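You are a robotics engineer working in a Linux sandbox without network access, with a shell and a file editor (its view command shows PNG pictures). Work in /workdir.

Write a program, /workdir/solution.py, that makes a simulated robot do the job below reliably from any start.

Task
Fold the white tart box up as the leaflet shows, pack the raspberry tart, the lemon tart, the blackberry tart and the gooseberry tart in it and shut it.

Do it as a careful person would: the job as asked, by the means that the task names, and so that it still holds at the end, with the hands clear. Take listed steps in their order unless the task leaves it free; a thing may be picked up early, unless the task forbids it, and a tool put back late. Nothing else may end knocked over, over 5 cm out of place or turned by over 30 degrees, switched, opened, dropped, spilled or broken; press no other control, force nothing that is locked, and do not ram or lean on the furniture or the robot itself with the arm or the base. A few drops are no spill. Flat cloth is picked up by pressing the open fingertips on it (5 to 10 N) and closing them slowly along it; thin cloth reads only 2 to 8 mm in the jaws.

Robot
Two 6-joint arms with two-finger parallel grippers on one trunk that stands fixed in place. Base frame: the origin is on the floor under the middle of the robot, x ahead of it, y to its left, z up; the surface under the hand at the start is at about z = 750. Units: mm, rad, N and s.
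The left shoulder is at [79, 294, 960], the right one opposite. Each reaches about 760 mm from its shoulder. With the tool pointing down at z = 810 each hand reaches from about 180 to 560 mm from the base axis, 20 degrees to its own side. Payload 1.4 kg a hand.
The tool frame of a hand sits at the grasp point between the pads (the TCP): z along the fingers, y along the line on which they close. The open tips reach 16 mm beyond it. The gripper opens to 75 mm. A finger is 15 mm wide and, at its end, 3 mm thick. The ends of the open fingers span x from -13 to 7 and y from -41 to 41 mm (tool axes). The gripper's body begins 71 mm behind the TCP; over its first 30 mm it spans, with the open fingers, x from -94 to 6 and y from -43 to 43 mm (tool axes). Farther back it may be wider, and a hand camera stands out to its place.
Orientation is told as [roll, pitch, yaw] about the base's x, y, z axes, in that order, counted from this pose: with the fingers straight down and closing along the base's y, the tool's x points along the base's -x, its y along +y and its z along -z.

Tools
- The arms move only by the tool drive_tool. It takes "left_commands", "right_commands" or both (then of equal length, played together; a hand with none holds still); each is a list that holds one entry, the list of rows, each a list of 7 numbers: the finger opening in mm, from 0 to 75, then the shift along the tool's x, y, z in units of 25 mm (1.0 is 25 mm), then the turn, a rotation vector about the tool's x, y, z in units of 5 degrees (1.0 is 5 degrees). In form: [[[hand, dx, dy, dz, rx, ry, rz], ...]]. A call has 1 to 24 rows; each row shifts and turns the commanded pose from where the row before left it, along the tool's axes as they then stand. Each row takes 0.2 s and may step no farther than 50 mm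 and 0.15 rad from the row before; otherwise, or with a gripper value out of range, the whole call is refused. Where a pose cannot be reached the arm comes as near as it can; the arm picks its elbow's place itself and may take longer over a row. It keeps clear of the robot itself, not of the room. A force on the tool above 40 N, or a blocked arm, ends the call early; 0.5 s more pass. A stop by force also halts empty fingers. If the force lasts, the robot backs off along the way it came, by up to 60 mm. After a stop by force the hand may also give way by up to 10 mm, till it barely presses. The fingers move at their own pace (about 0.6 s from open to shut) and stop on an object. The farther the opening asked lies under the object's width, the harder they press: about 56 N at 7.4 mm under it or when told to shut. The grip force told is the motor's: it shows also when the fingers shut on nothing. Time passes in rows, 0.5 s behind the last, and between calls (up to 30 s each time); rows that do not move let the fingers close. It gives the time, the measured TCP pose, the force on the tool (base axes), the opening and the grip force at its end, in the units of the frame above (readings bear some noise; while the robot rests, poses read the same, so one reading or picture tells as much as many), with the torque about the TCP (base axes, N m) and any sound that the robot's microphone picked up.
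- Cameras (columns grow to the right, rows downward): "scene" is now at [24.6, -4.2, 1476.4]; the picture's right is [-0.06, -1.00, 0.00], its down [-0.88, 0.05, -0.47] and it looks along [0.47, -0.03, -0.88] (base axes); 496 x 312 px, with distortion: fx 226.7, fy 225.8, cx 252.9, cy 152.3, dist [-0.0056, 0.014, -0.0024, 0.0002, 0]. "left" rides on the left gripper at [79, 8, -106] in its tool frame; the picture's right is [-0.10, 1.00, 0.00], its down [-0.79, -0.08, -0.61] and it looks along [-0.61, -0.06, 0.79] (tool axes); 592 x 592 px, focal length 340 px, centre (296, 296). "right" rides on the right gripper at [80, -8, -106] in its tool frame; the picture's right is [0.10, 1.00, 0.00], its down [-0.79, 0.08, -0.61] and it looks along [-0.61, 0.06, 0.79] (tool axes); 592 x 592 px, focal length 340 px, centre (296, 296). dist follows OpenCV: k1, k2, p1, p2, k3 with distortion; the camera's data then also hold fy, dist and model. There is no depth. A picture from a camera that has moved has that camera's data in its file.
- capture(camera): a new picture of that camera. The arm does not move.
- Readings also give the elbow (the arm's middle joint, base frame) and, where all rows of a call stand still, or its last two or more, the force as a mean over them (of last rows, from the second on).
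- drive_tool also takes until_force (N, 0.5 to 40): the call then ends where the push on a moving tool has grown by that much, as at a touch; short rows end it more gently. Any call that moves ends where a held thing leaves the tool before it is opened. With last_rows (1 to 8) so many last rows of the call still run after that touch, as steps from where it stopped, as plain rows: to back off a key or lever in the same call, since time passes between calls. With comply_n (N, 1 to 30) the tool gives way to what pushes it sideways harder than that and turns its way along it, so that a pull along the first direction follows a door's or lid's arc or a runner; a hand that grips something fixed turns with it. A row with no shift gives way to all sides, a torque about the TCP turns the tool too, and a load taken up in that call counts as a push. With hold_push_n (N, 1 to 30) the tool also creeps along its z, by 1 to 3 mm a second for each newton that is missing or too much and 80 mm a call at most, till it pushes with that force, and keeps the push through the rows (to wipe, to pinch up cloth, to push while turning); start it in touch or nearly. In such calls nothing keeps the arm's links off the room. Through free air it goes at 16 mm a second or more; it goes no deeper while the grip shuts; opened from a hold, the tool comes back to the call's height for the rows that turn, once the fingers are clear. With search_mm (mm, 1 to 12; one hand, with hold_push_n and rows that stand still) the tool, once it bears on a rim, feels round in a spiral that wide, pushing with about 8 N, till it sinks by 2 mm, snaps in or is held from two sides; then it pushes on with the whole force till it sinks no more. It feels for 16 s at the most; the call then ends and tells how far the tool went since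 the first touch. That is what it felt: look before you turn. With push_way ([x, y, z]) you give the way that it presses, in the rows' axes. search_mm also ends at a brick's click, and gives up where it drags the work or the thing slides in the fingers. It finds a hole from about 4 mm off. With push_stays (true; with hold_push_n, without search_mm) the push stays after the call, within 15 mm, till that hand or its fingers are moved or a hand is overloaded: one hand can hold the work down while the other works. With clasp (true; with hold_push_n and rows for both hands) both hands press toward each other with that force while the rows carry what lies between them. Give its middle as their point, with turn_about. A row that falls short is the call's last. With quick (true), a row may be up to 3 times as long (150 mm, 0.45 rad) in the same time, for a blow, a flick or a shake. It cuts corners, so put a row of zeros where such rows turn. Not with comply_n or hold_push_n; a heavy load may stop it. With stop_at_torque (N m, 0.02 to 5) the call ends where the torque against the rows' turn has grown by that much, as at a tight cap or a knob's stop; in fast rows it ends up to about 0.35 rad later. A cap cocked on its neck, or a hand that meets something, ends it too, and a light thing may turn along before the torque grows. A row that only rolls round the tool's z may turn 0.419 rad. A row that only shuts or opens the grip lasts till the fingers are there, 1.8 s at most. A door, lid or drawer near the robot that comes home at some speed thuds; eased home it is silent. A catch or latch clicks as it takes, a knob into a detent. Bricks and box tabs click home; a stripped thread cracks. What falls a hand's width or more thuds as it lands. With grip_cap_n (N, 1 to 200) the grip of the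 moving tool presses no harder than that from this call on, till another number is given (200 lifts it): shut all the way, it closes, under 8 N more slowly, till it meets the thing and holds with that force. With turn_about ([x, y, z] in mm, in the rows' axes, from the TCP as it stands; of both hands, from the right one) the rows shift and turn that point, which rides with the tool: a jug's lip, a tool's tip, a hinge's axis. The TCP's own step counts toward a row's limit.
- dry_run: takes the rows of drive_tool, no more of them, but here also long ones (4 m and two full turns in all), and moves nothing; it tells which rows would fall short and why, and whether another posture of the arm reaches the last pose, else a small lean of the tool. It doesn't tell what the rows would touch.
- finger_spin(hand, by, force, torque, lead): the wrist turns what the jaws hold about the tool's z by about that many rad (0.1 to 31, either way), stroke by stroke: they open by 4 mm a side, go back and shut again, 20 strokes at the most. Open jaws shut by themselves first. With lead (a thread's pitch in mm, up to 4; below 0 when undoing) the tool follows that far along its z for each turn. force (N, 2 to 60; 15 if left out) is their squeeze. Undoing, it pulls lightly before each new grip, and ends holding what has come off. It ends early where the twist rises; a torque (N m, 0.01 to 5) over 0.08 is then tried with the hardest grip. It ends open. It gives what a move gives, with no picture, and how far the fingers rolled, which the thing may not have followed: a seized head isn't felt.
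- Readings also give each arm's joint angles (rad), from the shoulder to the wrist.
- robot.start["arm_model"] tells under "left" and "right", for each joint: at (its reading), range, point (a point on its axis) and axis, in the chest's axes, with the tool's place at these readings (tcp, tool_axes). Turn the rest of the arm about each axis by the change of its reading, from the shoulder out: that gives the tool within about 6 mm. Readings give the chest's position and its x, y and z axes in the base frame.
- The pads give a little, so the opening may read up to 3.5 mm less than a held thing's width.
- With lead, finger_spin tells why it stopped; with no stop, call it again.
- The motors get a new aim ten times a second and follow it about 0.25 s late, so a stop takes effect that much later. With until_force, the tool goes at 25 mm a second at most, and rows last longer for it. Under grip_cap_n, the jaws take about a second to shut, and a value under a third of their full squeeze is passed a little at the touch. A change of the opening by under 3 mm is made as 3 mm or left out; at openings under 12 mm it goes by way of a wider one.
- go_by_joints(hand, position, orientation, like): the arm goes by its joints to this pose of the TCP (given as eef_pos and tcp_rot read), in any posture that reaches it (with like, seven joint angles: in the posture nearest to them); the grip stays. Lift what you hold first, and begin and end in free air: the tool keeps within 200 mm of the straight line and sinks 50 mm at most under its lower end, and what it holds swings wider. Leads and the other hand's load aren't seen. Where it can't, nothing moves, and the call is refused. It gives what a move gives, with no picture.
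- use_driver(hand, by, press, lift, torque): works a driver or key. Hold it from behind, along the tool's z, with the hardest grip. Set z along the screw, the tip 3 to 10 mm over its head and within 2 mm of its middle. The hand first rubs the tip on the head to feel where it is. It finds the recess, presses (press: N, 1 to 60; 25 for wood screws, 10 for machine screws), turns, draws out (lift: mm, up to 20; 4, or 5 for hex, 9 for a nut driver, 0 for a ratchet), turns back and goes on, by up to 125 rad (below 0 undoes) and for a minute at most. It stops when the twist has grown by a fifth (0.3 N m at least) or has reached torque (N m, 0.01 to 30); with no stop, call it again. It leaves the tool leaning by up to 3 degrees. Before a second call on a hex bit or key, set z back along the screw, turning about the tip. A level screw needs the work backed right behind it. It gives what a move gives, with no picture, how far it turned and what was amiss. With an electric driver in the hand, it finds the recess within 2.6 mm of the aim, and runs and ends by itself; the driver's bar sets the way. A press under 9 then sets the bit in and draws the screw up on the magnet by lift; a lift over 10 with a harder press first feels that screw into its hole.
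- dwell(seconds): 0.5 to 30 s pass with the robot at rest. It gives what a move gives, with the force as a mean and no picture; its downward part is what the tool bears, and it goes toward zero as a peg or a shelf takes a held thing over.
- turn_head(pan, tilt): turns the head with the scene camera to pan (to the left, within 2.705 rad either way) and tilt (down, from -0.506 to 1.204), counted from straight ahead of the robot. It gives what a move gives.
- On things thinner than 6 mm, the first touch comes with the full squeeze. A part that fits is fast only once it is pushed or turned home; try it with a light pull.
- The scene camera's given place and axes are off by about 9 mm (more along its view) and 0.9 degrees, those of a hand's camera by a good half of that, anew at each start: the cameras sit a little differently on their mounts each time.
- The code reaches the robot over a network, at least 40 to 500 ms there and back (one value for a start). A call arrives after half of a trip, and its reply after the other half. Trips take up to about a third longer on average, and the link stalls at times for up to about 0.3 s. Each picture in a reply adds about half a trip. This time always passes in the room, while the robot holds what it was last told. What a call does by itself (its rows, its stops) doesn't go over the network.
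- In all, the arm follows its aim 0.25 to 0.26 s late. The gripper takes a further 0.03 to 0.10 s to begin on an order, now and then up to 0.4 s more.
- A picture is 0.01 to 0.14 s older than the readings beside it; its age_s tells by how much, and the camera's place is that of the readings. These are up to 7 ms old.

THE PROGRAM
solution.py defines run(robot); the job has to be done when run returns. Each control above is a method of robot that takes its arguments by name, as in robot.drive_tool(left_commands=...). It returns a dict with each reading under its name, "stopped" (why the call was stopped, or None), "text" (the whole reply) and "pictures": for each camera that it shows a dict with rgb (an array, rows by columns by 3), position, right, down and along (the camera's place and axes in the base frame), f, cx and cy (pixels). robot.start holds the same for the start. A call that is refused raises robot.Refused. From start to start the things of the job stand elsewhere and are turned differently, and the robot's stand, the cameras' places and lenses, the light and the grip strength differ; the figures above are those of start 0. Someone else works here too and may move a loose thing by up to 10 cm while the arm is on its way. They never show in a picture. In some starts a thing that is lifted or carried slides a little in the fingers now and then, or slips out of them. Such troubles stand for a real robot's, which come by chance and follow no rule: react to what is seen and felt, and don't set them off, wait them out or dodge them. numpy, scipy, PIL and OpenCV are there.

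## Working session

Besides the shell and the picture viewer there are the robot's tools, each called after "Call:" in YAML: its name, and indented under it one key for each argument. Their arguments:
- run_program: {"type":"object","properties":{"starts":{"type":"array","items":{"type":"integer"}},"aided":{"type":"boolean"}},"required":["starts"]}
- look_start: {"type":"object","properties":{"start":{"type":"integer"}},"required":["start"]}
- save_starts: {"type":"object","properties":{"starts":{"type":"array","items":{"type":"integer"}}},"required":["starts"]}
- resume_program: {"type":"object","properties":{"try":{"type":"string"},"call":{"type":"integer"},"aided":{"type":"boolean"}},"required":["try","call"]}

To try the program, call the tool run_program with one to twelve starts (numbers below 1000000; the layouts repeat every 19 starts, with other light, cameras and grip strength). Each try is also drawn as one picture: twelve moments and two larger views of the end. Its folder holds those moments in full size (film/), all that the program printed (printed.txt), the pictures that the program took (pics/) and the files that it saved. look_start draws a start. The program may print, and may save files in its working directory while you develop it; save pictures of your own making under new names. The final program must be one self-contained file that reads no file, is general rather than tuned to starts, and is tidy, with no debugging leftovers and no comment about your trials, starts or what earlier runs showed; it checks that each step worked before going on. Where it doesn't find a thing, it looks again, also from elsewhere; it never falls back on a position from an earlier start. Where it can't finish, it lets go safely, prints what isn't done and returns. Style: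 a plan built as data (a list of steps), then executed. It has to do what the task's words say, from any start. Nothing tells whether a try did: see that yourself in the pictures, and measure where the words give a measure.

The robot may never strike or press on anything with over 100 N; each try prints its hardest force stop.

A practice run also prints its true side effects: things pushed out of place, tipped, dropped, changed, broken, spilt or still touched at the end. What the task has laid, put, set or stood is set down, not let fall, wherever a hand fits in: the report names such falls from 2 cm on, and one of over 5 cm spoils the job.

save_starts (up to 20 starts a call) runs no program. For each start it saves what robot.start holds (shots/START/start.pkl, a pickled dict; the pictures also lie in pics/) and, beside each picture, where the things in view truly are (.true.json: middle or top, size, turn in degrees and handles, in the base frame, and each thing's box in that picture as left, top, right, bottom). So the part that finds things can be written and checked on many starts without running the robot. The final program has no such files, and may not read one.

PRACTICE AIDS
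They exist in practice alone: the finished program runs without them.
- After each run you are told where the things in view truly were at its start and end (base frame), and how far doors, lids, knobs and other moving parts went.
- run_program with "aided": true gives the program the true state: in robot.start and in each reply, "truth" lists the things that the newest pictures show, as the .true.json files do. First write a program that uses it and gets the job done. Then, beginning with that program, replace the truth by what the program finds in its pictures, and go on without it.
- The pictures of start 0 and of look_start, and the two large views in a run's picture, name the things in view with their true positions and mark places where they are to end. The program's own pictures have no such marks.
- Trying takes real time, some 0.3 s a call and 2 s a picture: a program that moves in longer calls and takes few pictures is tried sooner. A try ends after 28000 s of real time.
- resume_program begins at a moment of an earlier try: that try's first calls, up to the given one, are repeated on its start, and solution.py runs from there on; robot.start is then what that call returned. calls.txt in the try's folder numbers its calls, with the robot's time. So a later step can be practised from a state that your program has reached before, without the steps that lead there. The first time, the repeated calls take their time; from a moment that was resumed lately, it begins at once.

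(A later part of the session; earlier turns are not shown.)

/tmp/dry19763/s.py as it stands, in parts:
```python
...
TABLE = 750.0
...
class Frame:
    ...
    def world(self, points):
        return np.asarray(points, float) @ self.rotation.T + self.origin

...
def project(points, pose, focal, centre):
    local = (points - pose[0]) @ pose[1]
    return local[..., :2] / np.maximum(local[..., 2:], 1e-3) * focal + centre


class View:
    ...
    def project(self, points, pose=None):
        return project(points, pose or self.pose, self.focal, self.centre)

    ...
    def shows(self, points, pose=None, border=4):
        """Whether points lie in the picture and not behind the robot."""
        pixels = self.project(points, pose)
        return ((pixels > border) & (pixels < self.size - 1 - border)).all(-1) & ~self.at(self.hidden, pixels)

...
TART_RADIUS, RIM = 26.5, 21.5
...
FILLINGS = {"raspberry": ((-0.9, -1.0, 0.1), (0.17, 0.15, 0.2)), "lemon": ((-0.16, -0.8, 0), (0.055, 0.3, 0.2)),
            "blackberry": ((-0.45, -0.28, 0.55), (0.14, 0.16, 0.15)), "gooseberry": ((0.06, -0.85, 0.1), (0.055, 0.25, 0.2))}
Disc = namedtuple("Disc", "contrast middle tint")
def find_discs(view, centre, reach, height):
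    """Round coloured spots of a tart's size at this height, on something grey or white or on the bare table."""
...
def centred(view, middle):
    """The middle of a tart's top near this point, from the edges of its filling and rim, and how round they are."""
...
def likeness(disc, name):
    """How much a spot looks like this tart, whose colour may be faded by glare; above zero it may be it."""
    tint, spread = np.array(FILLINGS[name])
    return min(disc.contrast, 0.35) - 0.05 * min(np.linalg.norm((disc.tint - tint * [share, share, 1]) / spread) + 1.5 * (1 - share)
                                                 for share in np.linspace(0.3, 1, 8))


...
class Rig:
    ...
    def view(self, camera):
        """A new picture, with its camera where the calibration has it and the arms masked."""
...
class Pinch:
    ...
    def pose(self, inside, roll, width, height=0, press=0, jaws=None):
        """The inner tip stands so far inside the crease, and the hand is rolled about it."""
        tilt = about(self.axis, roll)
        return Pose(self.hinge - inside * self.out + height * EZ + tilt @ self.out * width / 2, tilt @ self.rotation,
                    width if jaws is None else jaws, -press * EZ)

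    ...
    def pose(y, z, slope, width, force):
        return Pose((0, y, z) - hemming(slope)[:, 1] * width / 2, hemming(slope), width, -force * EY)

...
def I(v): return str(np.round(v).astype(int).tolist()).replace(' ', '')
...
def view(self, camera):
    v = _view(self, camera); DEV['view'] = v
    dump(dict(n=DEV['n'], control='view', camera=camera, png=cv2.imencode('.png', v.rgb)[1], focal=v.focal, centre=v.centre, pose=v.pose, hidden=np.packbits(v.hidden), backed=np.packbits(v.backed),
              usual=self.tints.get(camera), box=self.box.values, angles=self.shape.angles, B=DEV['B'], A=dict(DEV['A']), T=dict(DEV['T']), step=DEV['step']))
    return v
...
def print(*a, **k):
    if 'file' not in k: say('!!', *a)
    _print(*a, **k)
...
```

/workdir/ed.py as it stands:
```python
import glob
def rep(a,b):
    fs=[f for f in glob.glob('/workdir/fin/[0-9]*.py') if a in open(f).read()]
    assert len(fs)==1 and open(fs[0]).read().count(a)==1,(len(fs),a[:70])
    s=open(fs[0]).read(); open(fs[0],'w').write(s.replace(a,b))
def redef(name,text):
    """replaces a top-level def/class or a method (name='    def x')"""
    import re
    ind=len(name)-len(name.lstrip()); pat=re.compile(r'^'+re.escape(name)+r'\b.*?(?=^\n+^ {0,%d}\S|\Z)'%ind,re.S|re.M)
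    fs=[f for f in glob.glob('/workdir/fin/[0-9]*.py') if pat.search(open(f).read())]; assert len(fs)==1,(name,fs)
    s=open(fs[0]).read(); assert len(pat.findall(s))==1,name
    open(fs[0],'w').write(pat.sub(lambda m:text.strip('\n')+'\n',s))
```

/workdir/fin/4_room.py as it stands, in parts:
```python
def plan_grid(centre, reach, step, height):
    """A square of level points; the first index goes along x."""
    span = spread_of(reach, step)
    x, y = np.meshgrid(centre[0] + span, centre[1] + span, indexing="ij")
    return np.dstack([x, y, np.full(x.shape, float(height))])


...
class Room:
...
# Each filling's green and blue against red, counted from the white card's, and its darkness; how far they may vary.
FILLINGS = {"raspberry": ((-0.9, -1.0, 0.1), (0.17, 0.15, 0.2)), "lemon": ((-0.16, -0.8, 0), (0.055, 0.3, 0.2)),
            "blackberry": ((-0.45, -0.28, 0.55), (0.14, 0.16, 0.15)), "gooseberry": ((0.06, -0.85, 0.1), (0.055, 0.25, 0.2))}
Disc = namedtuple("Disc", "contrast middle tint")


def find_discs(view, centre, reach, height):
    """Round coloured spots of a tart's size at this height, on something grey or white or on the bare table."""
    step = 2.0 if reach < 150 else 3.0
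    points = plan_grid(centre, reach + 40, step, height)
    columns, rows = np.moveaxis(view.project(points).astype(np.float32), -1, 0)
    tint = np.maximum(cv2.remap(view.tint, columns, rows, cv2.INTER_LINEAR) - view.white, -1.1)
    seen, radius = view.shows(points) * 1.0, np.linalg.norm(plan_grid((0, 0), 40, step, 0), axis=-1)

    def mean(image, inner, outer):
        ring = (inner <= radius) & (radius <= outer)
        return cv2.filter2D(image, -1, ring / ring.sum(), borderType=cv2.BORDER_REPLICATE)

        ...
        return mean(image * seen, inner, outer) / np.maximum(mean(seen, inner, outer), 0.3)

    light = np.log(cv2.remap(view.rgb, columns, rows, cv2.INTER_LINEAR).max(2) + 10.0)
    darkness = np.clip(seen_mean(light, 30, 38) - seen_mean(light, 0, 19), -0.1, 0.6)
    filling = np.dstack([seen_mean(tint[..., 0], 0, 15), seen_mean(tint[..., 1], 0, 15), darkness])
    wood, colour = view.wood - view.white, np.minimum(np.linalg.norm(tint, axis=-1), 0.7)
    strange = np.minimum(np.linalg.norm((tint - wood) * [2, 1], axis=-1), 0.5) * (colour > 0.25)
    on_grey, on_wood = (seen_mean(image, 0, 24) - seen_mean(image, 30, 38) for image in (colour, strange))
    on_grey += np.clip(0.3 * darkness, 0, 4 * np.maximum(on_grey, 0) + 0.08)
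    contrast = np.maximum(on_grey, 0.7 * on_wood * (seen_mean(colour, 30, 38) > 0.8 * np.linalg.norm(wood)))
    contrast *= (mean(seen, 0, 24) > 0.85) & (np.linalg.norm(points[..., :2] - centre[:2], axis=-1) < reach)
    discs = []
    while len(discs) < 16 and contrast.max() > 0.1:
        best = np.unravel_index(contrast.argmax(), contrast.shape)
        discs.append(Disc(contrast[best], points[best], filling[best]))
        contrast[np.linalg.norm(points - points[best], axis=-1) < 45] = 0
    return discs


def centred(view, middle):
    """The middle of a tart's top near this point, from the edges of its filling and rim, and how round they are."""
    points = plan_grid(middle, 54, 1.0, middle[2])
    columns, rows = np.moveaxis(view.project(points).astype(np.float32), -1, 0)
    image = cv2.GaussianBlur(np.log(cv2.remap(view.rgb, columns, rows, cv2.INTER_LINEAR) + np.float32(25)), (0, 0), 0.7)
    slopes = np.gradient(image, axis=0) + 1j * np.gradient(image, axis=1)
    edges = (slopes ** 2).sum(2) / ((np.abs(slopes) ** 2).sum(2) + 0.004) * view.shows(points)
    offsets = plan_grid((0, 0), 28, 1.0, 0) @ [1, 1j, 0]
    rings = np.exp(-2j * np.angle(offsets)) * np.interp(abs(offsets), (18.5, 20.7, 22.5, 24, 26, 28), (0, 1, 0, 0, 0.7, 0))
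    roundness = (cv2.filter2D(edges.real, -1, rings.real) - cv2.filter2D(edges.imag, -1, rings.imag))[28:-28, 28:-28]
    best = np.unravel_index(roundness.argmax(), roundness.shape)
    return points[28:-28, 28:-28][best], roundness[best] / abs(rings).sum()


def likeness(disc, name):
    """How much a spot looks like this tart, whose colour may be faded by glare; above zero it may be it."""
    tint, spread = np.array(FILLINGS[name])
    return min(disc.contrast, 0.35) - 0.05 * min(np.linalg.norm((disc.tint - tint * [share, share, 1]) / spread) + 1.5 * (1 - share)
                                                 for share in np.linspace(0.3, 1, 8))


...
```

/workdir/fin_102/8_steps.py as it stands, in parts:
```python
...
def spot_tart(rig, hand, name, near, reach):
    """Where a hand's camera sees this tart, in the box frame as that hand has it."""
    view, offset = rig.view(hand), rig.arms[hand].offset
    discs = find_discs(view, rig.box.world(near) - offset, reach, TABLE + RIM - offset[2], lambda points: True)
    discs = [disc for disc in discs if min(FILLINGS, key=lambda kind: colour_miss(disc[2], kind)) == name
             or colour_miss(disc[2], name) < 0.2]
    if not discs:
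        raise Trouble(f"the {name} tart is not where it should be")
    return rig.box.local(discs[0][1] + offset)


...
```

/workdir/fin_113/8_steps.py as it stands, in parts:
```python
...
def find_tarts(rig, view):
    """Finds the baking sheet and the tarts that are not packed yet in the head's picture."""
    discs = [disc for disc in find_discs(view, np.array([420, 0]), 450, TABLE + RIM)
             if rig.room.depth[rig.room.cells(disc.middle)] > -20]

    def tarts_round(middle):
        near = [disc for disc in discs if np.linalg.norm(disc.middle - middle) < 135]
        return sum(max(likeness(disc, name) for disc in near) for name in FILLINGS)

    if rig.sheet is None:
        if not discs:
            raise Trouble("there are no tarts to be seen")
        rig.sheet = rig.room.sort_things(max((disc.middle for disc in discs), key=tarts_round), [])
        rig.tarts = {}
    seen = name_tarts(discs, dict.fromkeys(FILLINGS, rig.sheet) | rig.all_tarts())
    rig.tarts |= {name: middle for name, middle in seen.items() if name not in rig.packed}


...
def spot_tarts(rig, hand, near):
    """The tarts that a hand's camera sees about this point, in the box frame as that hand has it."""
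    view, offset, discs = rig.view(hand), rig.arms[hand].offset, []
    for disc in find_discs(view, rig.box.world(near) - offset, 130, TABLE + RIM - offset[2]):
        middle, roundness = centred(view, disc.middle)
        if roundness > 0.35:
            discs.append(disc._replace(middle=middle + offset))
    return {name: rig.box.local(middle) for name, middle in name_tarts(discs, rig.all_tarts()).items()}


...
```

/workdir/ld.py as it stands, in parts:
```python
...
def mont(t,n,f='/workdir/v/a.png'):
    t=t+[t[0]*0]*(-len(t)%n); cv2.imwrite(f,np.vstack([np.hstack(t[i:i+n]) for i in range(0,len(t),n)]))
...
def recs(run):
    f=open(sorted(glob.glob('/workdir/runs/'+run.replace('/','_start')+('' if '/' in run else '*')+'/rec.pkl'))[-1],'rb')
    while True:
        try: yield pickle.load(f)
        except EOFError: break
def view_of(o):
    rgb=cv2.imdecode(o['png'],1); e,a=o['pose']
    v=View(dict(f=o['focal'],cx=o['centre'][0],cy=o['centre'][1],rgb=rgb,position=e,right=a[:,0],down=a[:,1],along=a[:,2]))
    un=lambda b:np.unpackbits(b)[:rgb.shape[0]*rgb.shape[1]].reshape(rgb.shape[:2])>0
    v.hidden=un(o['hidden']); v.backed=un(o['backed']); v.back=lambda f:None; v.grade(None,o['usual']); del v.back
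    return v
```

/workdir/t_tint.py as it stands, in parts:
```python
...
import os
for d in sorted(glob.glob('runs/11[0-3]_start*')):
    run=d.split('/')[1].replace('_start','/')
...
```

```bash
cd /workdir; python3 - <<'E'
from ed import *
rep('''    on_grey += np.clip(0.3 * darkness, 0, 4 * np.maximum(on_grey, 0) + 0.08)
''','''    on_grey += np.clip(0.5 * darkness, 0, 4 * np.maximum(on_grey, 0))
''')
rep('''len(discs) < 16 and contrast.max() > 0.1''','''len(discs) < 60 and contrast.max() > 0.1''')
E
cat > t_tint2.py <<'E'
from ld import *
for d in sorted(glob.glob('runs/11[0-3]_start*')):
    run=d.split('/')[1].replace('_start','/')
    try: R=[o for o in recs(run) if o['control']=='view' and o['camera']=='scene' and len(o['T'])>=4]
    except Exception as e: continue
    for o in R[:1]+R[2:3]:
        v=view_of(o); out=[]
        discs=find_discs(v,np.array([420,0]),450,TABLE+RIM); used=[]
        C=[centred(v,k.middle) for k in discs]
        for n in FILLINGS:
            p=np.array(o['T'][n]['centre']); i=int(np.argmin([np.linalg.norm(d.middle[:2]-p[:2]) for d in discs])); k=discs[i]; used.append(i)
            out.append(f"d{np.linalg.norm(k.middle[:2]-p[:2]):.0f} s{np.linalg.norm(C[i][0]-k.middle):.0f} c{k.contrast:.2f} R{C[i][1]:.2f}")
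        F=sorted([(round(float(C[i][1]),2),int(np.linalg.norm(C[i][0]-k.middle)),round(float(k.contrast),2)) for i,k in enumerate(discs) if i not in used])[::-1]
        print(run,len(discs),' | '.join(out),F[:3])
E
python3 t_tint2.py
```

```text
110/9 60 d74 s5 c0.11 R0.06 | d61 s9 c0.37 R0.16 | d98 s8 c0.13 R0.11 | d57 s7 c0.26 R0.11 [(0.29, 21, 0.14), (0.23, 33, 0.17), (0.22, 26, 0.44)]
111/0 45 d4 s2 c0.50 R0.65 | d1 s1 c0.31 R0.43 | d1 s0 c0.63 R0.67 | d1 s1 c0.52 R0.55 [(0.23, 17, 0.31), (0.21, 26, 0.3), (0.2, 30, 0.17)]
111/0 44 d4 s2 c0.51 R0.65 | d1 s1 c0.31 R0.43 | d1 s0 c0.62 R0.67 | d1 s1 c0.52 R0.56 [(0.21, 21, 0.31), (0.21, 20, 0.17), (0.2, 33, 0.1)]
111/1 48 d27 s4 c0.44 R0.63 | d22 s2 c0.41 R0.43 | d28 s5 c0.51 R0.57 | d24 s3 c0.48 R0.48 [(0.33, 19, 0.3), (0.32, 21, 0.3), (0.32, 18, 0.29)]
111/1 48 d27 s3 c0.45 R0.63 | d22 s2 c0.41 R0.43 | d28 s5 c0.53 R0.56 | d24 s3 c0.49 R0.49 [(0.33, 21, 0.3), (0.33, 19, 0.3), (0.32, 23, 0.31)]
111/2 53 d11 s5 c0.38 R0.56 | d16 s1 c0.39 R0.37 | d5 s9 c0.38 R0.50 | d13 s2 c0.44 R0.49 [(0.22, 20, 0.31), (0.22, 5, 0.31), (0.21, 13, 0.15)]
111/2 53 d11 s5 c0.39 R0.55 | d16 s1 c0.39 R0.37 | d5 s9 c0.38 R0.50 | d13 s2 c0.44 R0.49 [(0.22, 21, 0.31), (0.21, 26, 0.3), (0.21, 25, 0.19)]
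111/5 58 d6 s2 c0.37 R0.58 | d6 s5 c0.27 R0.36 | d13 s9 c0.43 R0.60 | d7 s6 c0.43 R0.49 [(0.31, 15, 0.16), (0.27, 11, 0.31), (0.26, 27, 0.13)]
111/5 59 d6 s2 c0.37 R0.59 | d6 s2 c0.28 R0.35 | d13 s10 c0.42 R0.60 | d7 s6 c0.43 R0.49 [(0.3, 15, 0.16), (0.26, 27, 0.13), (0.25, 25, 0.24)]
113/10 50 d19 s1 c0.45 R0.61 | d20 s4 c0.36 R0.38 | d22 s4 c0.67 R0.66 | d19 s11 c0.48 R0.50 [(0.33, 21, 0.1), (0.25, 35, 0.15), (0.24, 4, 0.34)]
113/10 51 d19 s1 c0.45 R0.61 | d20 s4 c0.36 R0.38 | d22 s4 c0.67 R0.65 | d19 s11 c0.49 R0.50 [(0.25, 8, 0.2), (0.24, 28, 0.21), (0.24, 4, 0.34)]
113/11 60 d8 s1 c0.57 R0.74 | d11 s1 c0.42 R0.56 | d11 s5 c0.56 R0.62 | d12 s3 c0.38 R0.55 [(0.25, 16, 0.3), (0.24, 31, 0.17), (0.24, 30, 0.17)]
113/11 60 d8 s1 c0.56 R0.74 | d11 s1 c0.42 R0.57 | d11 s5 c0.56 R0.63 | d12 s3 c0.37 R0.53 [(0.25, 16, 0.3), (0.24, 31, 0.16), (0.24, 30, 0.17)]
113/12 39 d26 s4 c0.48 R0.63 | d28 s1 c0.28 R0.43 | d23 s3 c0.44 R0.53 | d23 s4 c0.44 R0.48 [(0.25, 30, 0.17), (0.25, 24, 0.13), (0.21, 30, 0.17)]
113/12 38 d26 s4 c0.48 R0.62 | d28 s0 c0.28 R0.43 | d23 s2 c0.44 R0.53 | d23 s4 c0.44 R0.48 [(0.24, 29, 0.17), (0.24, 25, 0.14), (0.2, 30, 0.17)]
113/13 55 d13 s4 c0.49 R0.67 | d11 s0 c0.40 R0.48 | d9 s1 c0.75 R0.70 | d12 s3 c0.48 R0.55 [(0.26, 14, 0.17), (0.23, 30, 0.17), (0.23, 10, 0.23)]
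113/13 57 d13 s4 c0.49 R0.67 | d11 s0 c0.41 R0.48 | d9 s1 c0.75 R0.70 | d12 s3 c0.49 R0.54 [(0.24, 14, 0.17), (0.22, 18, 0.25), (0.22, 8, 0.23)]
113/15 55 d5 s1 c0.58 R0.66 | d9 s1 c0.39 R0.44 | d7 s0 c0.41 R0.49 | d8 s5 c0.44 R0.39 [(0.34, 28, 0.2), (0.25, 19, 0.24), (0.23, 22, 0.13)]
113/15 53 d5 s0 c0.57 R0.66 | d9 s1 c0.34 R0.44 | d7 s0 c0.37 R0.50 | d8 s2 c0.41 R0.39 [(0.3, 28, 0.21), (0.23, 26, 0.14), (0.23, 13, 0.28)]
113/16 60 d11 s1 c0.54 R0.72 | d8 s1 c0.39 R0.39 | d13 s2 c0.51 R0.50 | d7 s6 c0.36 R0.42 [(0.31, 31, 0.1), (0.31, 26, 0.3), (0.31, 25, 0.3)]
113/16 60 d11 s1 c0.55 R0.72 | d8 s0 c0.39 R0.39 | d13 s3 c0.51 R0.50 | d7 s5 c0.36 R0.43 [(0.31, 32, 0.1), (0.31, 26, 0.3), (0.31, 24, 0.3)]
113/17 60 d4 s1 c0.43 R0.64 | d7 s2 c0.37 R0.51 | d16 s11 c0.42 R0.62 | d13 s9 c0.25 R0.53 [(0.49, 28, 0.17), (0.28, 3, 0.42), (0.26, 27, 0.3)]
113/17 60 d4 s1 c0.43 R0.64 | d7 s2 c0.37 R0.52 | d16 s11 c0.42 R0.63 | d13 s9 c0.26 R0.53 [(0.28, 3, 0.42), (0.26, 27, 0.3), (0.25, 15, 0.3)]
113/18 49 d12 s2 c0.55 R0.65 | d15 s4 c0.26 R0.38 | d10 s2 c0.21 R0.47 | d11 s2 c0.24 R0.34 [(0.32, 21, 0.33), (0.3, 27, 0.1), (0.3, 24, 0.33)]
113/18 48 d13 s2 c0.53 R0.64 | d13 s2 c0.26 R0.38 | d12 s2 c0.21 R0.48 | d12 s4 c0.23 R0.32 [(0.24, 25, 0.32), (0.24, 19, 0.32), (0.23, 24, 0.1)]
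113/4 60 d17 s3 c0.34 R0.60 | d20 s3 c0.35 R0.46 | d7 s10 c0.37 R0.55 | d17 s9 c0.40 R0.44 [(0.23, 21, 0.17), (0.21, 25, 0.16), (0.21, 18, 0.17)]
113/4 60 d17 s3 c0.34 R0.60 | d20 s3 c0.36 R0.46 | d7 s10 c0.37 R0.55 | d17 s9 c0.41 R0.44 [(0.22, 25, 0.16), (0.22, 17, 0.18), (0.2, 22, 0.17)]
113/6 60 d4 s3 c0.61 R0.71 | d1 s1 c0.40 R0.42 | d3 s3 c0.58 R0.65 | d3 s2 c0.56 R0.53 [(0.35, 29, 0.17), (0.35, 22, 0.28), (0.28, 26, 0.16)]
113/6 60 d4 s3 c0.61 R0.72 | d1 s1 c0.40 R0.41 | d3 s3 c0.58 R0.66 | d3 s3 c0.56 R0.54 [(0.35, 31, 0.19), (0.35, 24, 0.28), (0.27, 28, 0.21)]
113/7 58 d19 s2 c0.54 R0.70 | d23 s2 c0.40 R0.50 | d15 s4 c0.66 R0.66 | d19 s0 c0.64 R0.60 [(0.24, 4, 0.26), (0.2, 29, 0.21), (0.2, 24, 0.17)]
113/7 57 d19 s2 c0.55 R0.71 | d23 s2 c0.39 R0.48 | d15 s4 c0.65 R0.66 | d19 s0 c0.64 R0.60 [(0.25, 3, 0.27), (0.23, 33, 0.13), (0.21, 30, 0.21)]
113/8 45 d2 s2 c0.47 R0.73 | d9 s7 c0.22 R0.43 | d4 s5 c0.48 R0.64 | d4 s2 c0.28 R0.44 [(0.25, 9, 0.17), (0.24, 8, 0.11), (0.21, 12, 0.27)]
113/8 43 d1 s1 c0.47 R0.73 | d7 s6 c0.22 R0.44 | d4 s5 c0.48 R0.64 | d4 s3 c0.28 R0.44 [(0.25, 9, 0.17), (0.24, 8, 0.11), (0.21, 10, 0.27)]
```

```bash
cd /workdir; python3 - <<'E'
from ed import *
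rep('''Disc = namedtuple("Disc", "contrast middle tint")''','''Disc = namedtuple("Disc", "roundness middle tint")''')
rep('''    discs = []
    while len(discs) < 60 and contrast.max() > 0.1:
        best = np.unravel_index(contrast.argmax(), contrast.shape)
        discs.append(Disc(contrast[best], points[best], filling[best]))
        contrast[np.linalg.norm(points - points[best], axis=-1) < 45] = 0
    return discs
''','''    discs = []
    while contrast.max() > 0.1:
        spot = points[np.unravel_index(contrast.argmax(), contrast.shape)]
        contrast[np.linalg.norm(points - spot, axis=-1) < 45] = 0
        middle, roundness = centred(view, spot)
        if roundness > 0.26 and np.linalg.norm(middle - spot) < 20:
            discs.append(Disc(roundness, middle, filling[tuple(((middle - points[0, 0])[:2] / step + 0.5).astype(int))]))
    return discs
''')
rep('''    return min(disc.contrast, 0.35) - 0.05 * min(np.linalg.norm((disc.tint - tint * [share, share, 1]) / spread) + 1.5 * (1 - share)
                                                 for share in np.linspace(0.3, 1, 8))''','''    shares = np.linspace(0.3, 1, 8)
    misses = np.linalg.norm((disc.tint - tint * np.c_[shares, shares, np.sqrt(shares)]) / spread, axis=1) + 1.5 * (1 - shares)
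    return min(disc.roundness, 0.42) - 0.06 * misses.min()''')
rep('''    view, offset, discs = rig.view(hand), rig.arms[hand].offset, []
    for disc in find_discs(view, rig.box.world(near) - offset, 130, TABLE + RIM - offset[2]):
        middle, roundness = centred(view, disc.middle)
        if roundness > 0.35:
            discs.append(disc._replace(middle=middle + offset))
''','''    view, offset = rig.view(hand), rig.arms[hand].offset
    discs = [disc._replace(middle=disc.middle + offset)
             for disc in find_discs(view, rig.box.world(near) - offset, 130, TABLE + RIM - offset[2]) if disc.roundness > 0.35]
''')
rep('''(-0.9, -1.0, 0.1), (0.17, 0.15, 0.2)''','''(-0.9, -1.0, 0), (0.17, 0.15, 0.15)''')
rep('''(-0.16, -0.8, 0), (0.055, 0.3, 0.2)''','''(-0.16, -0.8, -0.05), (0.055, 0.3, 0.15)''')
rep('''(-0.45, -0.28, 0.55), (0.14, 0.16, 0.15)''','''(-0.47, -0.28, 0.45), (0.14, 0.14, 0.2)''')
rep('''(0.06, -0.85, 0.1), (0.055, 0.25, 0.2)''','''(0.06, -0.85, 0.05), (0.055, 0.25, 0.2)''')
E
cat > t_tint.py <<'E'
from ld import *
import os
for d in sorted(glob.glob('runs/11[1-3]_start*')):
    run=d.split('/')[1].replace('_start','/')
    try: R=[o for o in recs(run) if o['control']=='view' and o['camera']=='scene' and o['step']<=1 and len(o['T'])>=4]
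    except Exception as e: continue
    for o in R[-1:]:
        v=view_of(o); out=[]
        discs=find_discs(v,np.array([420,0]),450,TABLE+RIM); used=[]
        for n in FILLINGS:
            p=np.array(o['T'][n]['centre']); k=min(discs,key=lambda d:np.linalg.norm(d.middle[:2]-p[:2])); used.append(id(k))
            out.append(f"d{np.linalg.norm(k.middle[:2]-p[:2]):.0f} {k.tint[0]:.2f},{k.tint[1]:.2f},{k.tint[2]:.2f} L{likeness(k,n):.2f}/{max(likeness(k,m) for m in FILLINGS if m!=n):.2f}")
        print(run,' | '.join(out),'false',[round(float(max([likeness(k,n) for k in discs if id(k) not in used],default=-1)),2) for n in FILLINGS])
E
python3 t_tint.py
cat > t_tint3.py <<'E'
from ld import *
for run in ('110/9','111/0','111/5'):
    for o in recs(run):
        if o['control']=='view' and o['camera']!='scene' and 14<=o['step']<=18:
            v=view_of(o); T={k:np.array(t['centre']) for k,t in o['T'].items() if k in FILLINGS}; out=[]
            if v.pose[0][2]>1050: continue
            for k,c in T.items():
                if not v.shows(np.r_[c[:2],TABLE+RIM][None],border=30)[0] or np.linalg.norm((c-v.pose[0])[:2])>220: continue
                ds=find_discs(v,c,30,TABLE+RIM)
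                out.append(k[0]+(f" R{ds[0].roundness:.2f} L{likeness(ds[0],k):.2f}/{max(likeness(ds[0],m) for m in FILLINGS if m!=k):.2f}" if ds else ' --'))
            print(run,o['n'],o['step'],' | '.join(out))
E
python3 t_tint3.py | awk 'NF>3' | head -70
```

```text
111/0 d9 -0.80,-0.91,-0.02 L0.40/0.09 | d9 -0.12,-0.41,-0.10 L0.35/0.28 | d9 -0.38,-0.24,0.51 L0.38/0.15 | d11 0.05,-0.85,0.04 L0.40/0.21 false [-1.0, -1.0, -1.0, -1.0]
111/1 d11 -0.91,-1.01,-0.10 L0.38/0.02 | d12 -0.16,-0.67,-0.10 L0.39/0.25 | d9 -0.43,-0.21,0.32 L0.37/0.22 | d8 0.06,-0.93,0.00 L0.40/0.19 false [0.04, 0.15, -0.08, 0.25]
111/2 d5 -0.90,-1.02,-0.10 L0.38/0.02 | d6 -0.15,-0.69,-0.10 L0.34/0.19 | d8 -0.43,-0.29,0.17 L0.33/0.28 | d9 0.04,-0.95,-0.06 L0.37/0.21 false [-1.0, -1.0, -1.0, -1.0]
111/5 d24 -0.94,-1.04,-0.10 L0.37/0.00 | d24 -0.14,-0.51,-0.10 L0.32/0.23 | d21 -0.44,-0.21,0.21 L0.34/0.25 | d19 0.04,-0.97,-0.07 L0.37/0.20 false [0.12, 0.15, 0.15, 0.01]
113/10 d1 -0.92,-1.00,-0.10 L0.38/0.02 | d5 -0.15,-0.58,-0.10 L0.37/0.25 | d3 -0.47,-0.20,0.60 L0.36/0.11 | d4 0.06,-0.86,0.05 L0.41/0.20 false [-0.0, -0.03, 0.03, 0.12]
113/11 d10 -0.99,-1.05,0.04 L0.38/0.00 | d8 -0.16,-0.61,-0.10 L0.38/0.26 | d11 -0.59,-0.27,0.32 L0.36/0.21 | d6 0.06,-0.94,-0.10 L0.37/0.19 false [-1.0, -1.0, -1.0, -1.0]
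113/12 d13 -0.78,-0.89,-0.09 L0.37/0.08 | d14 -0.13,-0.41,-0.09 L0.35/0.28 | d10 -0.42,-0.22,0.33 L0.38/0.22 | d13 0.05,-0.78,-0.04 L0.39/0.22 false [-1.0, -1.0, -1.0, -1.0]
113/13 d18 -0.97,-1.05,-0.10 L0.37/-0.01 | d17 -0.16,-0.69,-0.10 L0.39/0.24 | d19 -0.65,-0.29,0.60 L0.33/0.11 | d19 0.06,-1.02,0.04 L0.38/0.19 false [-1.0, -1.0, -1.0, -1.0]
113/15 d10 -0.44,-0.60,0.04 L0.35/0.23 | d10 -0.01,-0.40,-0.04 L0.30/0.33 | d12 -0.22,-0.22,0.28 L0.34/0.24 | d13 0.00,-0.58,-0.03 L0.31/0.24 false [-1.0, -1.0, -1.0, -1.0]
113/16 d5 -0.97,-1.08,0.04 L0.38/-0.00 | d2 -0.15,-0.65,-0.10 L0.35/0.21 | d8 -0.52,-0.33,0.33 L0.37/0.22 | d5 0.03,-0.90,-0.10 L0.36/0.23 false [-1.0, -1.0, -1.0, -1.0]
113/17 d18 -1.01,-1.09,-0.10 L0.35/-0.03 | d15 -0.17,-0.66,-0.10 L0.38/0.25 | d16 -0.63,-0.36,0.31 L0.33/0.22 | d12 0.06,-1.00,-0.10 L0.36/0.19 false [-0.01, 0.04, -0.05, 0.22]
113/18 d11 -0.33,-0.35,0.05 L0.34/0.28 | d12 -0.10,-0.30,-0.02 L0.32/0.27 | d11 -0.14,-0.09,0.26 L0.35/0.24 | d12 0.05,-0.37,0.03 L0.26/0.15 false [-1.0, -1.0, -1.0, -1.0]
113/4 d19 -0.94,-1.08,-0.10 L0.37/-0.01 | d18 -0.18,-0.99,-0.10 L0.37/0.19 | d15 -0.46,-0.33,0.10 L0.31/0.30 | d12 0.06,-1.10,-0.10 L0.35/0.17 false [-1.0, -1.0, -1.0, -1.0]
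113/6 d10 -0.74,-0.88,0.07 L0.37/0.12 | d11 -0.13,-0.47,-0.10 L0.36/0.27 | d11 -0.32,-0.26,0.50 L0.36/0.16 | d12 0.05,-0.79,0.17 L0.38/0.20 false [-1.0, -1.0, -1.0, -1.0]
113/7 d7 -0.82,-0.92,-0.05 L0.39/0.07 | d6 -0.14,-0.50,-0.09 L0.37/0.27 | d8 -0.36,-0.23,0.53 L0.37/0.14 | d9 0.05,-0.81,0.21 L0.37/0.19 false [-0.13, -0.22, -0.22, -0.0]
113/8 d12 -0.98,-1.04,-0.01 L0.39/0.00 | d8 -0.13,-0.48,-0.10 L0.36/0.27 | d13 -0.56,-0.28,0.30 L0.36/0.22 | d10 -0.01,-0.84,-0.10 L0.33/0.27 false [-1.0, -1.0, -1.0, -1.0]
111/0 361 14 r R0.74 L0.36/-0.02 | l -- | b R0.74 L0.36/0.17
111/0 363 14 r R0.72 L0.36/-0.02 | l -- | b R0.73 L0.36/0.23
111/0 372 14 r --
111/0 378 14 r R0.82 L0.38/-0.00
111/0 385 15 l R0.74 L0.35/0.18 | b R0.77 L0.33/0.15 | g --
111/0 387 15 l -- | b R0.66 L0.38/0.20
111/0 396 15 l --
111/0 402 15 r R0.74 L0.38/0.01 | l R0.72 L0.36/0.20
111/0 406 16 l R0.49 L0.35/0.28
111/0 409 16 b R0.75 L0.34/0.11 | g R0.57 L0.37/0.19
111/0 411 16 b R0.70 L0.34/0.12 | g --
111/0 419 16 r R0.44 L0.38/0.02 | l -- | b --
111/0 425 16 r R0.61 L0.38/0.02 | l R0.58 L0.39/0.24 | b R0.75 L0.33/0.12
111/0 429 17 l R0.59 L0.36/0.27
111/0 432 17 g R0.71 L0.36/0.13
111/0 434 17 g R0.72 L0.34/0.12
111/0 442 17 r R0.73 L0.39/0.05 | l R0.34 L0.29/0.13 | b R0.76 L0.30/0.09
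111/0 448 17 r R0.72 L0.39/0.04 | l R0.52 L0.35/0.24 | b R0.73 L0.29/0.08 | g R0.60 L0.32/0.11
111/0 450 18 g R0.60 L0.37/0.18
111/0 453 18 r R0.75 L0.37/-0.01 | l R0.60 L0.33/0.28 | b R0.75 L0.31/0.11 | g R0.66 L0.32/0.21
111/5 380 14 r R0.76 L0.36/-0.02 | l R0.46 L0.37/0.21 | b R0.43 L0.32/0.09 | g R0.68 L0.36/0.14
111/5 382 14 r R0.75 L0.36/-0.02 | l R0.31 L0.22/0.12 | b R0.44 L0.29/0.07
111/5 395 14 r R0.79 L0.36/-0.02
111/5 402 15 l R0.69 L0.39/0.22 | b R0.77 L0.30/0.08
111/5 404 15 l R0.68 L0.39/0.20 | b R0.52 L0.27/0.06
111/5 418 15 l R0.73 L0.36/0.17
111/5 422 16 l R0.62 L0.36/0.26
111/5 424 16 b R0.80 L0.29/0.07
111/5 426 16 b R0.64 L0.33/0.09
111/5 432 16 l R0.61 L0.37/0.27
111/5 436 16 l R0.62 L0.37/0.27
111/5 438 16 b R0.77 L0.29/0.07 | g R0.71 L0.37/0.15
111/5 440 16 b R0.78 L0.25/0.06 | g R0.68 L0.37/0.15
111/5 447 16 r -- | b --
111/5 453 16 r R0.58 L0.39/0.07 | l R0.68 L0.35/0.20 | b R0.75 L0.23/0.04
111/5 457 17 l R0.62 L0.37/0.27
111/5 459 17 g R0.72 L0.30/0.08
111/5 461 17 g R0.73 L0.29/0.07
111/5 468 17 b --
111/5 474 17 r R0.74 L0.37/-0.00 | l R0.52 L0.36/0.17 | b R0.57 L0.37/0.18 | g R0.71 L0.34/0.12
111/5 476 18 l R0.62 L0.37/0.27 | g R0.60 L0.36/0.17
111/5 478 18 r R0.78 L0.37/0.06 | l R0.73 L0.37/0.21 | b R0.80 L0.29/0.07 | g R0.68 L0.29/0.08
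```

```bash
cd /workdir; cat > t_a.py <<'E'
from ld import *
ims=[]
for o in recs('111/0'):
    if o['control']=='view' and o['n'] in (385,387,411,363):
        v=view_of(o); c=np.array(o['T']['lemon']['centre']); ds=find_discs(v,c,130,TABLE+RIM)
        print(o['n'],[(I.round().tolist(),round(d.roundness,2),d.tint.round(2).tolist()) for d in ds for I in [d.middle[:2]-c[:2]]], centred(v,np.r_[c[:2],TABLE+RIM]))
        im=v.rgb[...,::-1].copy()
        for d in ds: cv2.circle(im,tuple(int(x) for x in v.project(d.middle)),5,(255,0,0),2)
        ims.append(cv2.resize(im,(400,400)))
mont(ims,4)
E
python3 t_a.py; for i in 10 11 12 13; do echo "--- $i"; cat dry/$i.txt | cut -c1-150 | grep -v "comfort4 "; done
```

```text
363 [([-72.0, 45.0], np.float64(0.72), [-0.96, -1.1, -0.09]), ([-23.0, 121.0], np.float64(0.73), [-0.47, -0.24, 0.27]), ([25.0, 59.0], np.float64(0.3), [-0.21, -0.99, 0.05]), ([51.0, 72.0], np.float64(0.35), [0.02, -0.92, -0.1])] (array([416. , 135. , 771.5]), np.float64(0.5954465743584918))
385 [([-24.0, 118.0], np.float64(0.77), [-0.65, -0.18, 0.42]), ([0.0, -3.0], np.float64(0.74), [-0.2, -1.09, -0.1])] (array([415. , 136. , 771.5]), np.float64(0.7366966599478084))
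387 [([-23.0, 119.0], np.float64(0.66), [-0.52, -0.28, 0.37]), ([54.0, 66.0], np.float64(0.29), [0.06, -1.04, -0.1])] (array([415. , 135. , 771.5]), np.float64(0.6962491847461316))
411 [] (array([ 373. , -180. ,  771.5]), np.float64(0.07426280084641085))
--- 10
4 * choose right comfort-38 cost0 far front ear al8 lean90 f-1.0
4 * choose right comfort-21 cost0 near back ear al8 lean90 f1.0
8 * best_place [380,-100,-10]->[395,-170,36] worth[18] space-5 20s
19 !! The box is folded, packed and shut.
 cpu 83
--- 11
4 * choose right comfort-13 cost0 far front ear al8 lean90 f-1.0
4 * choose right comfort-4 cost0 near back ear al8 lean90 f1.0
4 ! tight right arms283 joints12.9 body252 things-2 at[100,-135,87]
4 ! tight right arms248 joints14.4 body242 things-2 at[100,-126,32]
8 * best_place [380,-100,-10]->[305,-120,12] worth[13] space-5 8s
9 ! travel share right -0.6
9 !! start the far wing: there is no clear way for the right hand
9 ! travel share right 0.7
10 * choose right comfort-0 cost1 at[-79,-193,135]
10 ! tight right arms416 joints-0.3 body179 things165 at[-79,-193,135]
19 !! The box is folded, packed and shut.
 cpu 59
--- 12
--- 13
```

View /workdir/v/a.png

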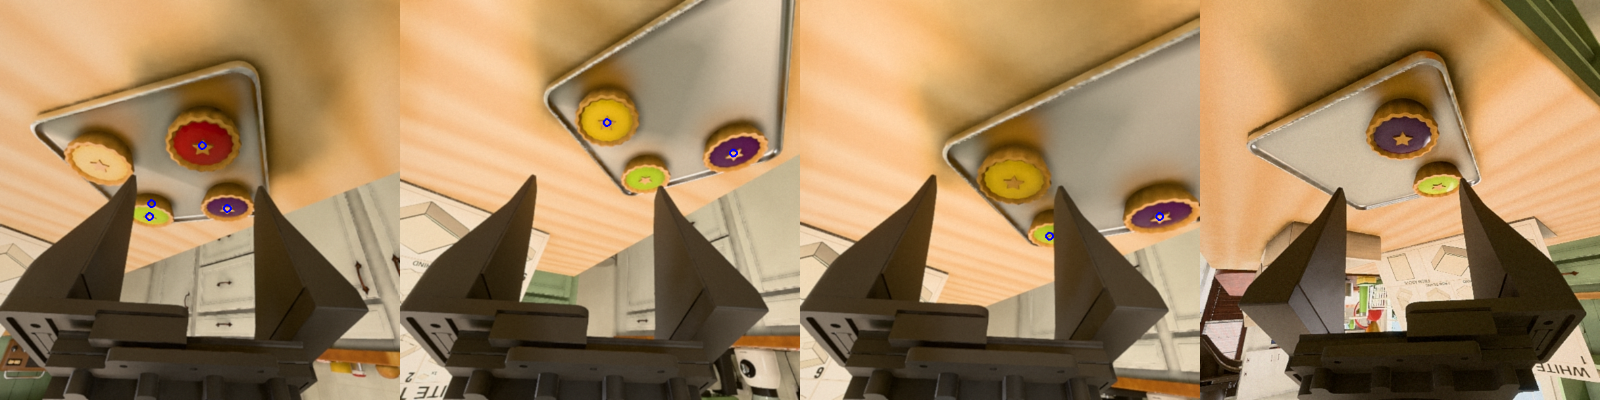

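```bash
cd /workdir; python3 - <<'E'
from ed import *
redef('def find_discs','''def find_discs(view, centre, reach, height, least):
    """Things of a tart's size at this height that are at least so round, by the edges of their filling and rim."""
    points = plan_grid(centre, reach + 40, 1.0, height)
    columns, rows = np.moveaxis(view.project(points).astype(np.float32), -1, 0)
    image = cv2.GaussianBlur(np.log(cv2.remap(view.rgb, columns, rows, cv2.INTER_LINEAR) + np.float32(25)), (0, 0), 0.7)
    slopes, seen = np.gradient(image, axis=0) + 1j * np.gradient(image, axis=1), view.shows(points)
    edges = (slopes ** 2).sum(2) / ((np.abs(slopes) ** 2).sum(2) + 0.004) * seen
    offsets = plan_grid((0, 0), 28, 1.0, 0) @ [1, 1j, 0]
    rings = np.interp(abs(offsets), (18.5, 20.7, 22.5, 24, 26, 28), (0, 1, 0, 0, 0.7, 0))
    rings = np.exp(-2j * np.angle(offsets)) * rings / rings.sum()
    roundness = cv2.filter2D(edges.real, -1, rings.real) - cv2.filter2D(edges.imag, -1, rings.imag)
    roundness *= seen & (np.linalg.norm(points[..., :2] - centre[:2], axis=-1) < reach)
    tint, light, discs = cv2.remap(view.tint, columns, rows, cv2.INTER_LINEAR) - view.white, image.max(2), []
    while len(discs) < 20 and roundness.max() > least:
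        best = np.unravel_index(roundness.argmax(), roundness.shape)
        radius = np.linalg.norm(points - points[best], axis=-1)
        filling, ground = seen & (radius < 16), (29 < radius) & (radius < 38)
        darkness = np.clip(1.2 * (np.median(light[ground]) - light[filling].mean()), -0.1, 0.6)
        discs.append(Disc(roundness[best], points[best], np.r_[np.maximum(tint[filling], -1.1).mean(0), darkness]))
        roundness[radius < 45] = 0
    return discs
''')
import re
s=open('fin/4_room.py').read(); a=s.index('def centred'); b=s.index('def likeness'); open('fin/4_room.py','w').write(s[:a]+s[b:])
rep('''             for disc in find_discs(view, rig.box.world(near) - offset, 130, TABLE + RIM - offset[2]) if disc.roundness > 0.35]''','''             for disc in find_discs(view, rig.box.world(near) - offset, 130, TABLE + RIM - offset[2], 0.35)]''')
rep('''find_discs(view, np.array([420, 0]), 450, TABLE + RIM)''','''find_discs(view, np.array([420, 0]), 450, TABLE + RIM, 0.26)''')
E
sed -i 's/450,TABLE+RIM)/450,TABLE+RIM,0.26)/' t_tint.py; sed -i 's/30,TABLE+RIM)/30,TABLE+RIM,0.2)/' t_tint3.py; time python3 t_tint.py;  python3 t_tint3.py | awk 'NF>3' | head -70
```

```text
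111/0 d9 -0.79,-0.89,0.04 L0.39/0.10 | d9 -0.12,-0.41,-0.05 L0.36/0.29 | d9 -0.37,-0.23,0.60 L0.36/0.12 | d11 0.04,-0.84,0.17 L0.38/0.20 false [0.15, 0.19, 0.09, 0.13]
111/1 d11 -0.92,-1.01,-0.10 L0.38/0.02 | d12 -0.16,-0.66,-0.10 L0.39/0.25 | d9 -0.43,-0.21,0.34 L0.38/0.21 | d8 0.06,-0.93,0.02 L0.40/0.19 false [0.1, 0.17, 0.08, 0.25]
111/2 d5 -0.89,-1.01,-0.10 L0.38/0.02 | d6 -0.15,-0.69,-0.10 L0.34/0.19 | d8 -0.44,-0.30,0.24 L0.36/0.26 | d9 0.04,-0.93,-0.06 L0.37/0.21 false [0.11, 0.18, 0.09, 0.14]
111/5 d24 -0.94,-1.04,-0.10 L0.38/0.00 | d24 -0.14,-0.51,-0.10 L0.32/0.23 | d21 -0.46,-0.21,0.23 L0.35/0.24 | d19 0.04,-0.95,-0.08 L0.37/0.21 false [0.14, 0.18, 0.09, 0.14]
113/10 d1 -0.91,-0.99,-0.10 L0.38/0.03 | d5 -0.15,-0.58,-0.10 L0.37/0.25 | d3 -0.46,-0.20,0.60 L0.36/0.11 | d4 0.05,-0.85,0.25 L0.36/0.17 false [0.14, 0.2, 0.15, 0.21]
113/11 d10 -0.99,-1.06,0.05 L0.37/-0.00 | d8 -0.16,-0.61,-0.10 L0.38/0.26 | d11 -0.61,-0.28,0.39 L0.36/0.19 | d6 0.06,-0.95,-0.10 L0.37/0.19 false [0.14, 0.19, 0.1, 0.13]
113/12 d13 -0.78,-0.89,-0.10 L0.37/0.08 | d14 -0.13,-0.40,-0.07 L0.36/0.29 | d10 -0.42,-0.22,0.37 L0.39/0.20 | d13 0.05,-0.78,-0.01 L0.39/0.22 false [0.14, 0.18, 0.08, 0.13]
113/13 d18 -0.96,-1.03,-0.10 L0.37/0.00 | d17 -0.16,-0.69,-0.10 L0.39/0.24 | d19 -0.65,-0.30,0.60 L0.33/0.11 | d19 0.05,-1.01,0.05 L0.38/0.19 false [0.12, 0.19, 0.09, 0.14]
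113/15 d10 -0.47,-0.63,0.03 L0.35/0.22 | d10 -0.01,-0.40,0.00 L0.30/0.33 | d12 -0.21,-0.21,0.34 L0.35/0.22 | d13 0.01,-0.61,0.03 L0.32/0.23 false [0.15, 0.2, 0.08, 0.13]
113/16 d5 -0.97,-1.07,0.05 L0.38/-0.00 | d2 -0.15,-0.65,-0.10 L0.35/0.21 | d8 -0.52,-0.34,0.38 L0.38/0.21 | d5 0.02,-0.88,-0.10 L0.36/0.23 false [0.12, 0.18, 0.09, 0.2]
113/17 d18 -0.99,-1.09,-0.10 L0.36/-0.02 | d15 -0.17,-0.67,-0.10 L0.38/0.25 | d16 -0.64,-0.36,0.40 L0.34/0.19 | d12 0.06,-1.00,-0.10 L0.36/0.19 false [0.15, 0.2, 0.13, 0.21]
113/18 d11 -0.35,-0.37,0.03 L0.35/0.28 | d12 -0.09,-0.30,0.01 L0.32/0.27 | d11 -0.13,-0.08,0.31 L0.34/0.22 | d12 0.05,-0.36,0.10 L0.25/0.14 false [0.11, 0.18, 0.1, 0.16]
113/4 d19 -0.96,-1.09,-0.10 L0.36/-0.02 | d18 -0.17,-0.97,-0.10 L0.38/0.19 | d15 -0.48,-0.34,0.15 L0.32/0.29 | d12 0.06,-1.09,-0.10 L0.35/0.18 false [-1.0, -1.0, -1.0, -1.0]
113/6 d10 -0.73,-0.86,0.10 L0.36/0.13 | d11 -0.13,-0.46,-0.03 L0.37/0.28 | d11 -0.34,-0.27,0.60 L0.35/0.12 | d12 0.05,-0.81,0.25 L0.36/0.18 false [0.13, 0.18, 0.1, 0.25]
113/7 d7 -0.80,-0.90,-0.02 L0.40/0.09 | d6 -0.14,-0.51,-0.00 L0.37/0.28 | d8 -0.34,-0.22,0.55 L0.36/0.13 | d9 0.05,-0.84,0.28 L0.35/0.17 false [0.1, 0.17, 0.08, 0.12]
113/8 d12 -0.98,-1.04,0.02 L0.39/0.01 | d8 -0.13,-0.48,-0.05 L0.37/0.28 | d13 -0.57,-0.29,0.36 L0.37/0.20 | d10 -0.01,-0.82,-0.10 L0.33/0.27 false [0.15, 0.19, 0.09, 0.06]
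111/0 361 14 r R0.74 L0.36/-0.02 | l R0.61 L0.35/0.27 | b R0.74 L0.35/0.11
111/0 363 14 r R0.72 L0.37/-0.02 | l R0.60 L0.35/0.28 | b R0.73 L0.38/0.19
111/0 372 14 r --
111/0 378 14 r R0.82 L0.37/-0.00
111/0 385 15 l R0.74 L0.35/0.18 | b R0.77 L0.32/0.13 | g R0.61 L0.36/0.18
111/0 387 15 l R0.70 L0.34/0.18 | b R0.66 L0.33/0.25
111/0 396 15 l --
111/0 402 15 r R0.74 L0.37/0.00 | l R0.72 L0.36/0.20
111/0 406 16 l R0.49 L0.35/0.28
111/0 409 16 b R0.75 L0.34/0.11 | g R0.57 L0.40/0.18
111/0 411 16 b R0.70 L0.33/0.11 | g R0.56 L0.38/0.21
111/0 419 16 r R0.44 L0.38/0.01 | l R0.57 L0.39/0.24 | b --
111/0 425 16 r R0.61 L0.38/0.02 | l R0.58 L0.39/0.24 | b R0.75 L0.32/0.11
111/0 429 17 l R0.59 L0.36/0.28
111/0 432 17 g R0.71 L0.34/0.12
111/0 434 17 g R0.72 L0.32/0.10
111/0 442 17 r R0.73 L0.39/0.04 | l R0.32 L0.27/0.11 | b R0.76 L0.30/0.08
111/0 448 17 r R0.72 L0.39/0.04 | l R0.52 L0.35/0.24 | b R0.73 L0.29/0.08 | g R0.60 L0.32/0.10
111/0 450 18 g R0.60 L0.37/0.17
111/0 453 18 r R0.75 L0.37/-0.01 | l R0.60 L0.33/0.28 | b R0.75 L0.30/0.11 | g R0.66 L0.32/0.20
111/5 380 14 r R0.76 L0.36/-0.03 | l R0.46 L0.37/0.20 | b R0.43 L0.32/0.15 | g R0.68 L0.35/0.13
111/5 382 14 r R0.75 L0.36/-0.02 | l R0.31 L0.21/0.12 | b R0.44 L0.26/0.16
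111/5 395 14 r R0.79 L0.36/-0.03
111/5 402 15 l R0.69 L0.39/0.22 | b R0.77 L0.30/0.08
111/5 404 15 l R0.68 L0.39/0.20 | b R0.52 L0.26/0.06
111/5 418 15 l R0.73 L0.36/0.17
111/5 422 16 l R0.62 L0.37/0.26
111/5 424 16 b R0.80 L0.30/0.08
111/5 426 16 b R0.64 L0.33/0.09
111/5 432 16 l R0.61 L0.37/0.27
111/5 436 16 l R0.62 L0.37/0.26
111/5 438 16 b R0.77 L0.28/0.07 | g R0.71 L0.36/0.14
111/5 440 16 b R0.78 L0.25/0.06 | g R0.68 L0.36/0.14
111/5 447 16 r -- | b --
111/5 453 16 r R0.58 L0.39/0.06 | l R0.68 L0.35/0.20 | b R0.75 L0.23/0.04
111/5 457 17 l R0.62 L0.37/0.27
111/5 459 17 g R0.72 L0.27/0.05
111/5 461 17 g R0.73 L0.24/0.02
111/5 468 17 b --
111/5 474 17 r R0.74 L0.37/-0.01 | l R0.52 L0.36/0.17 | b R0.57 L0.37/0.19 | g R0.71 L0.34/0.12
111/5 476 18 l R0.62 L0.37/0.27 | g R0.60 L0.36/0.16
111/5 478 18 r R0.78 L0.37/0.05 | l R0.73 L0.37/0.21 | b R0.80 L0.27/0.06 | g R0.68 L0.28/0.07
real	0m15.102s
user	0m8.853s
sys	0m0.714s
```

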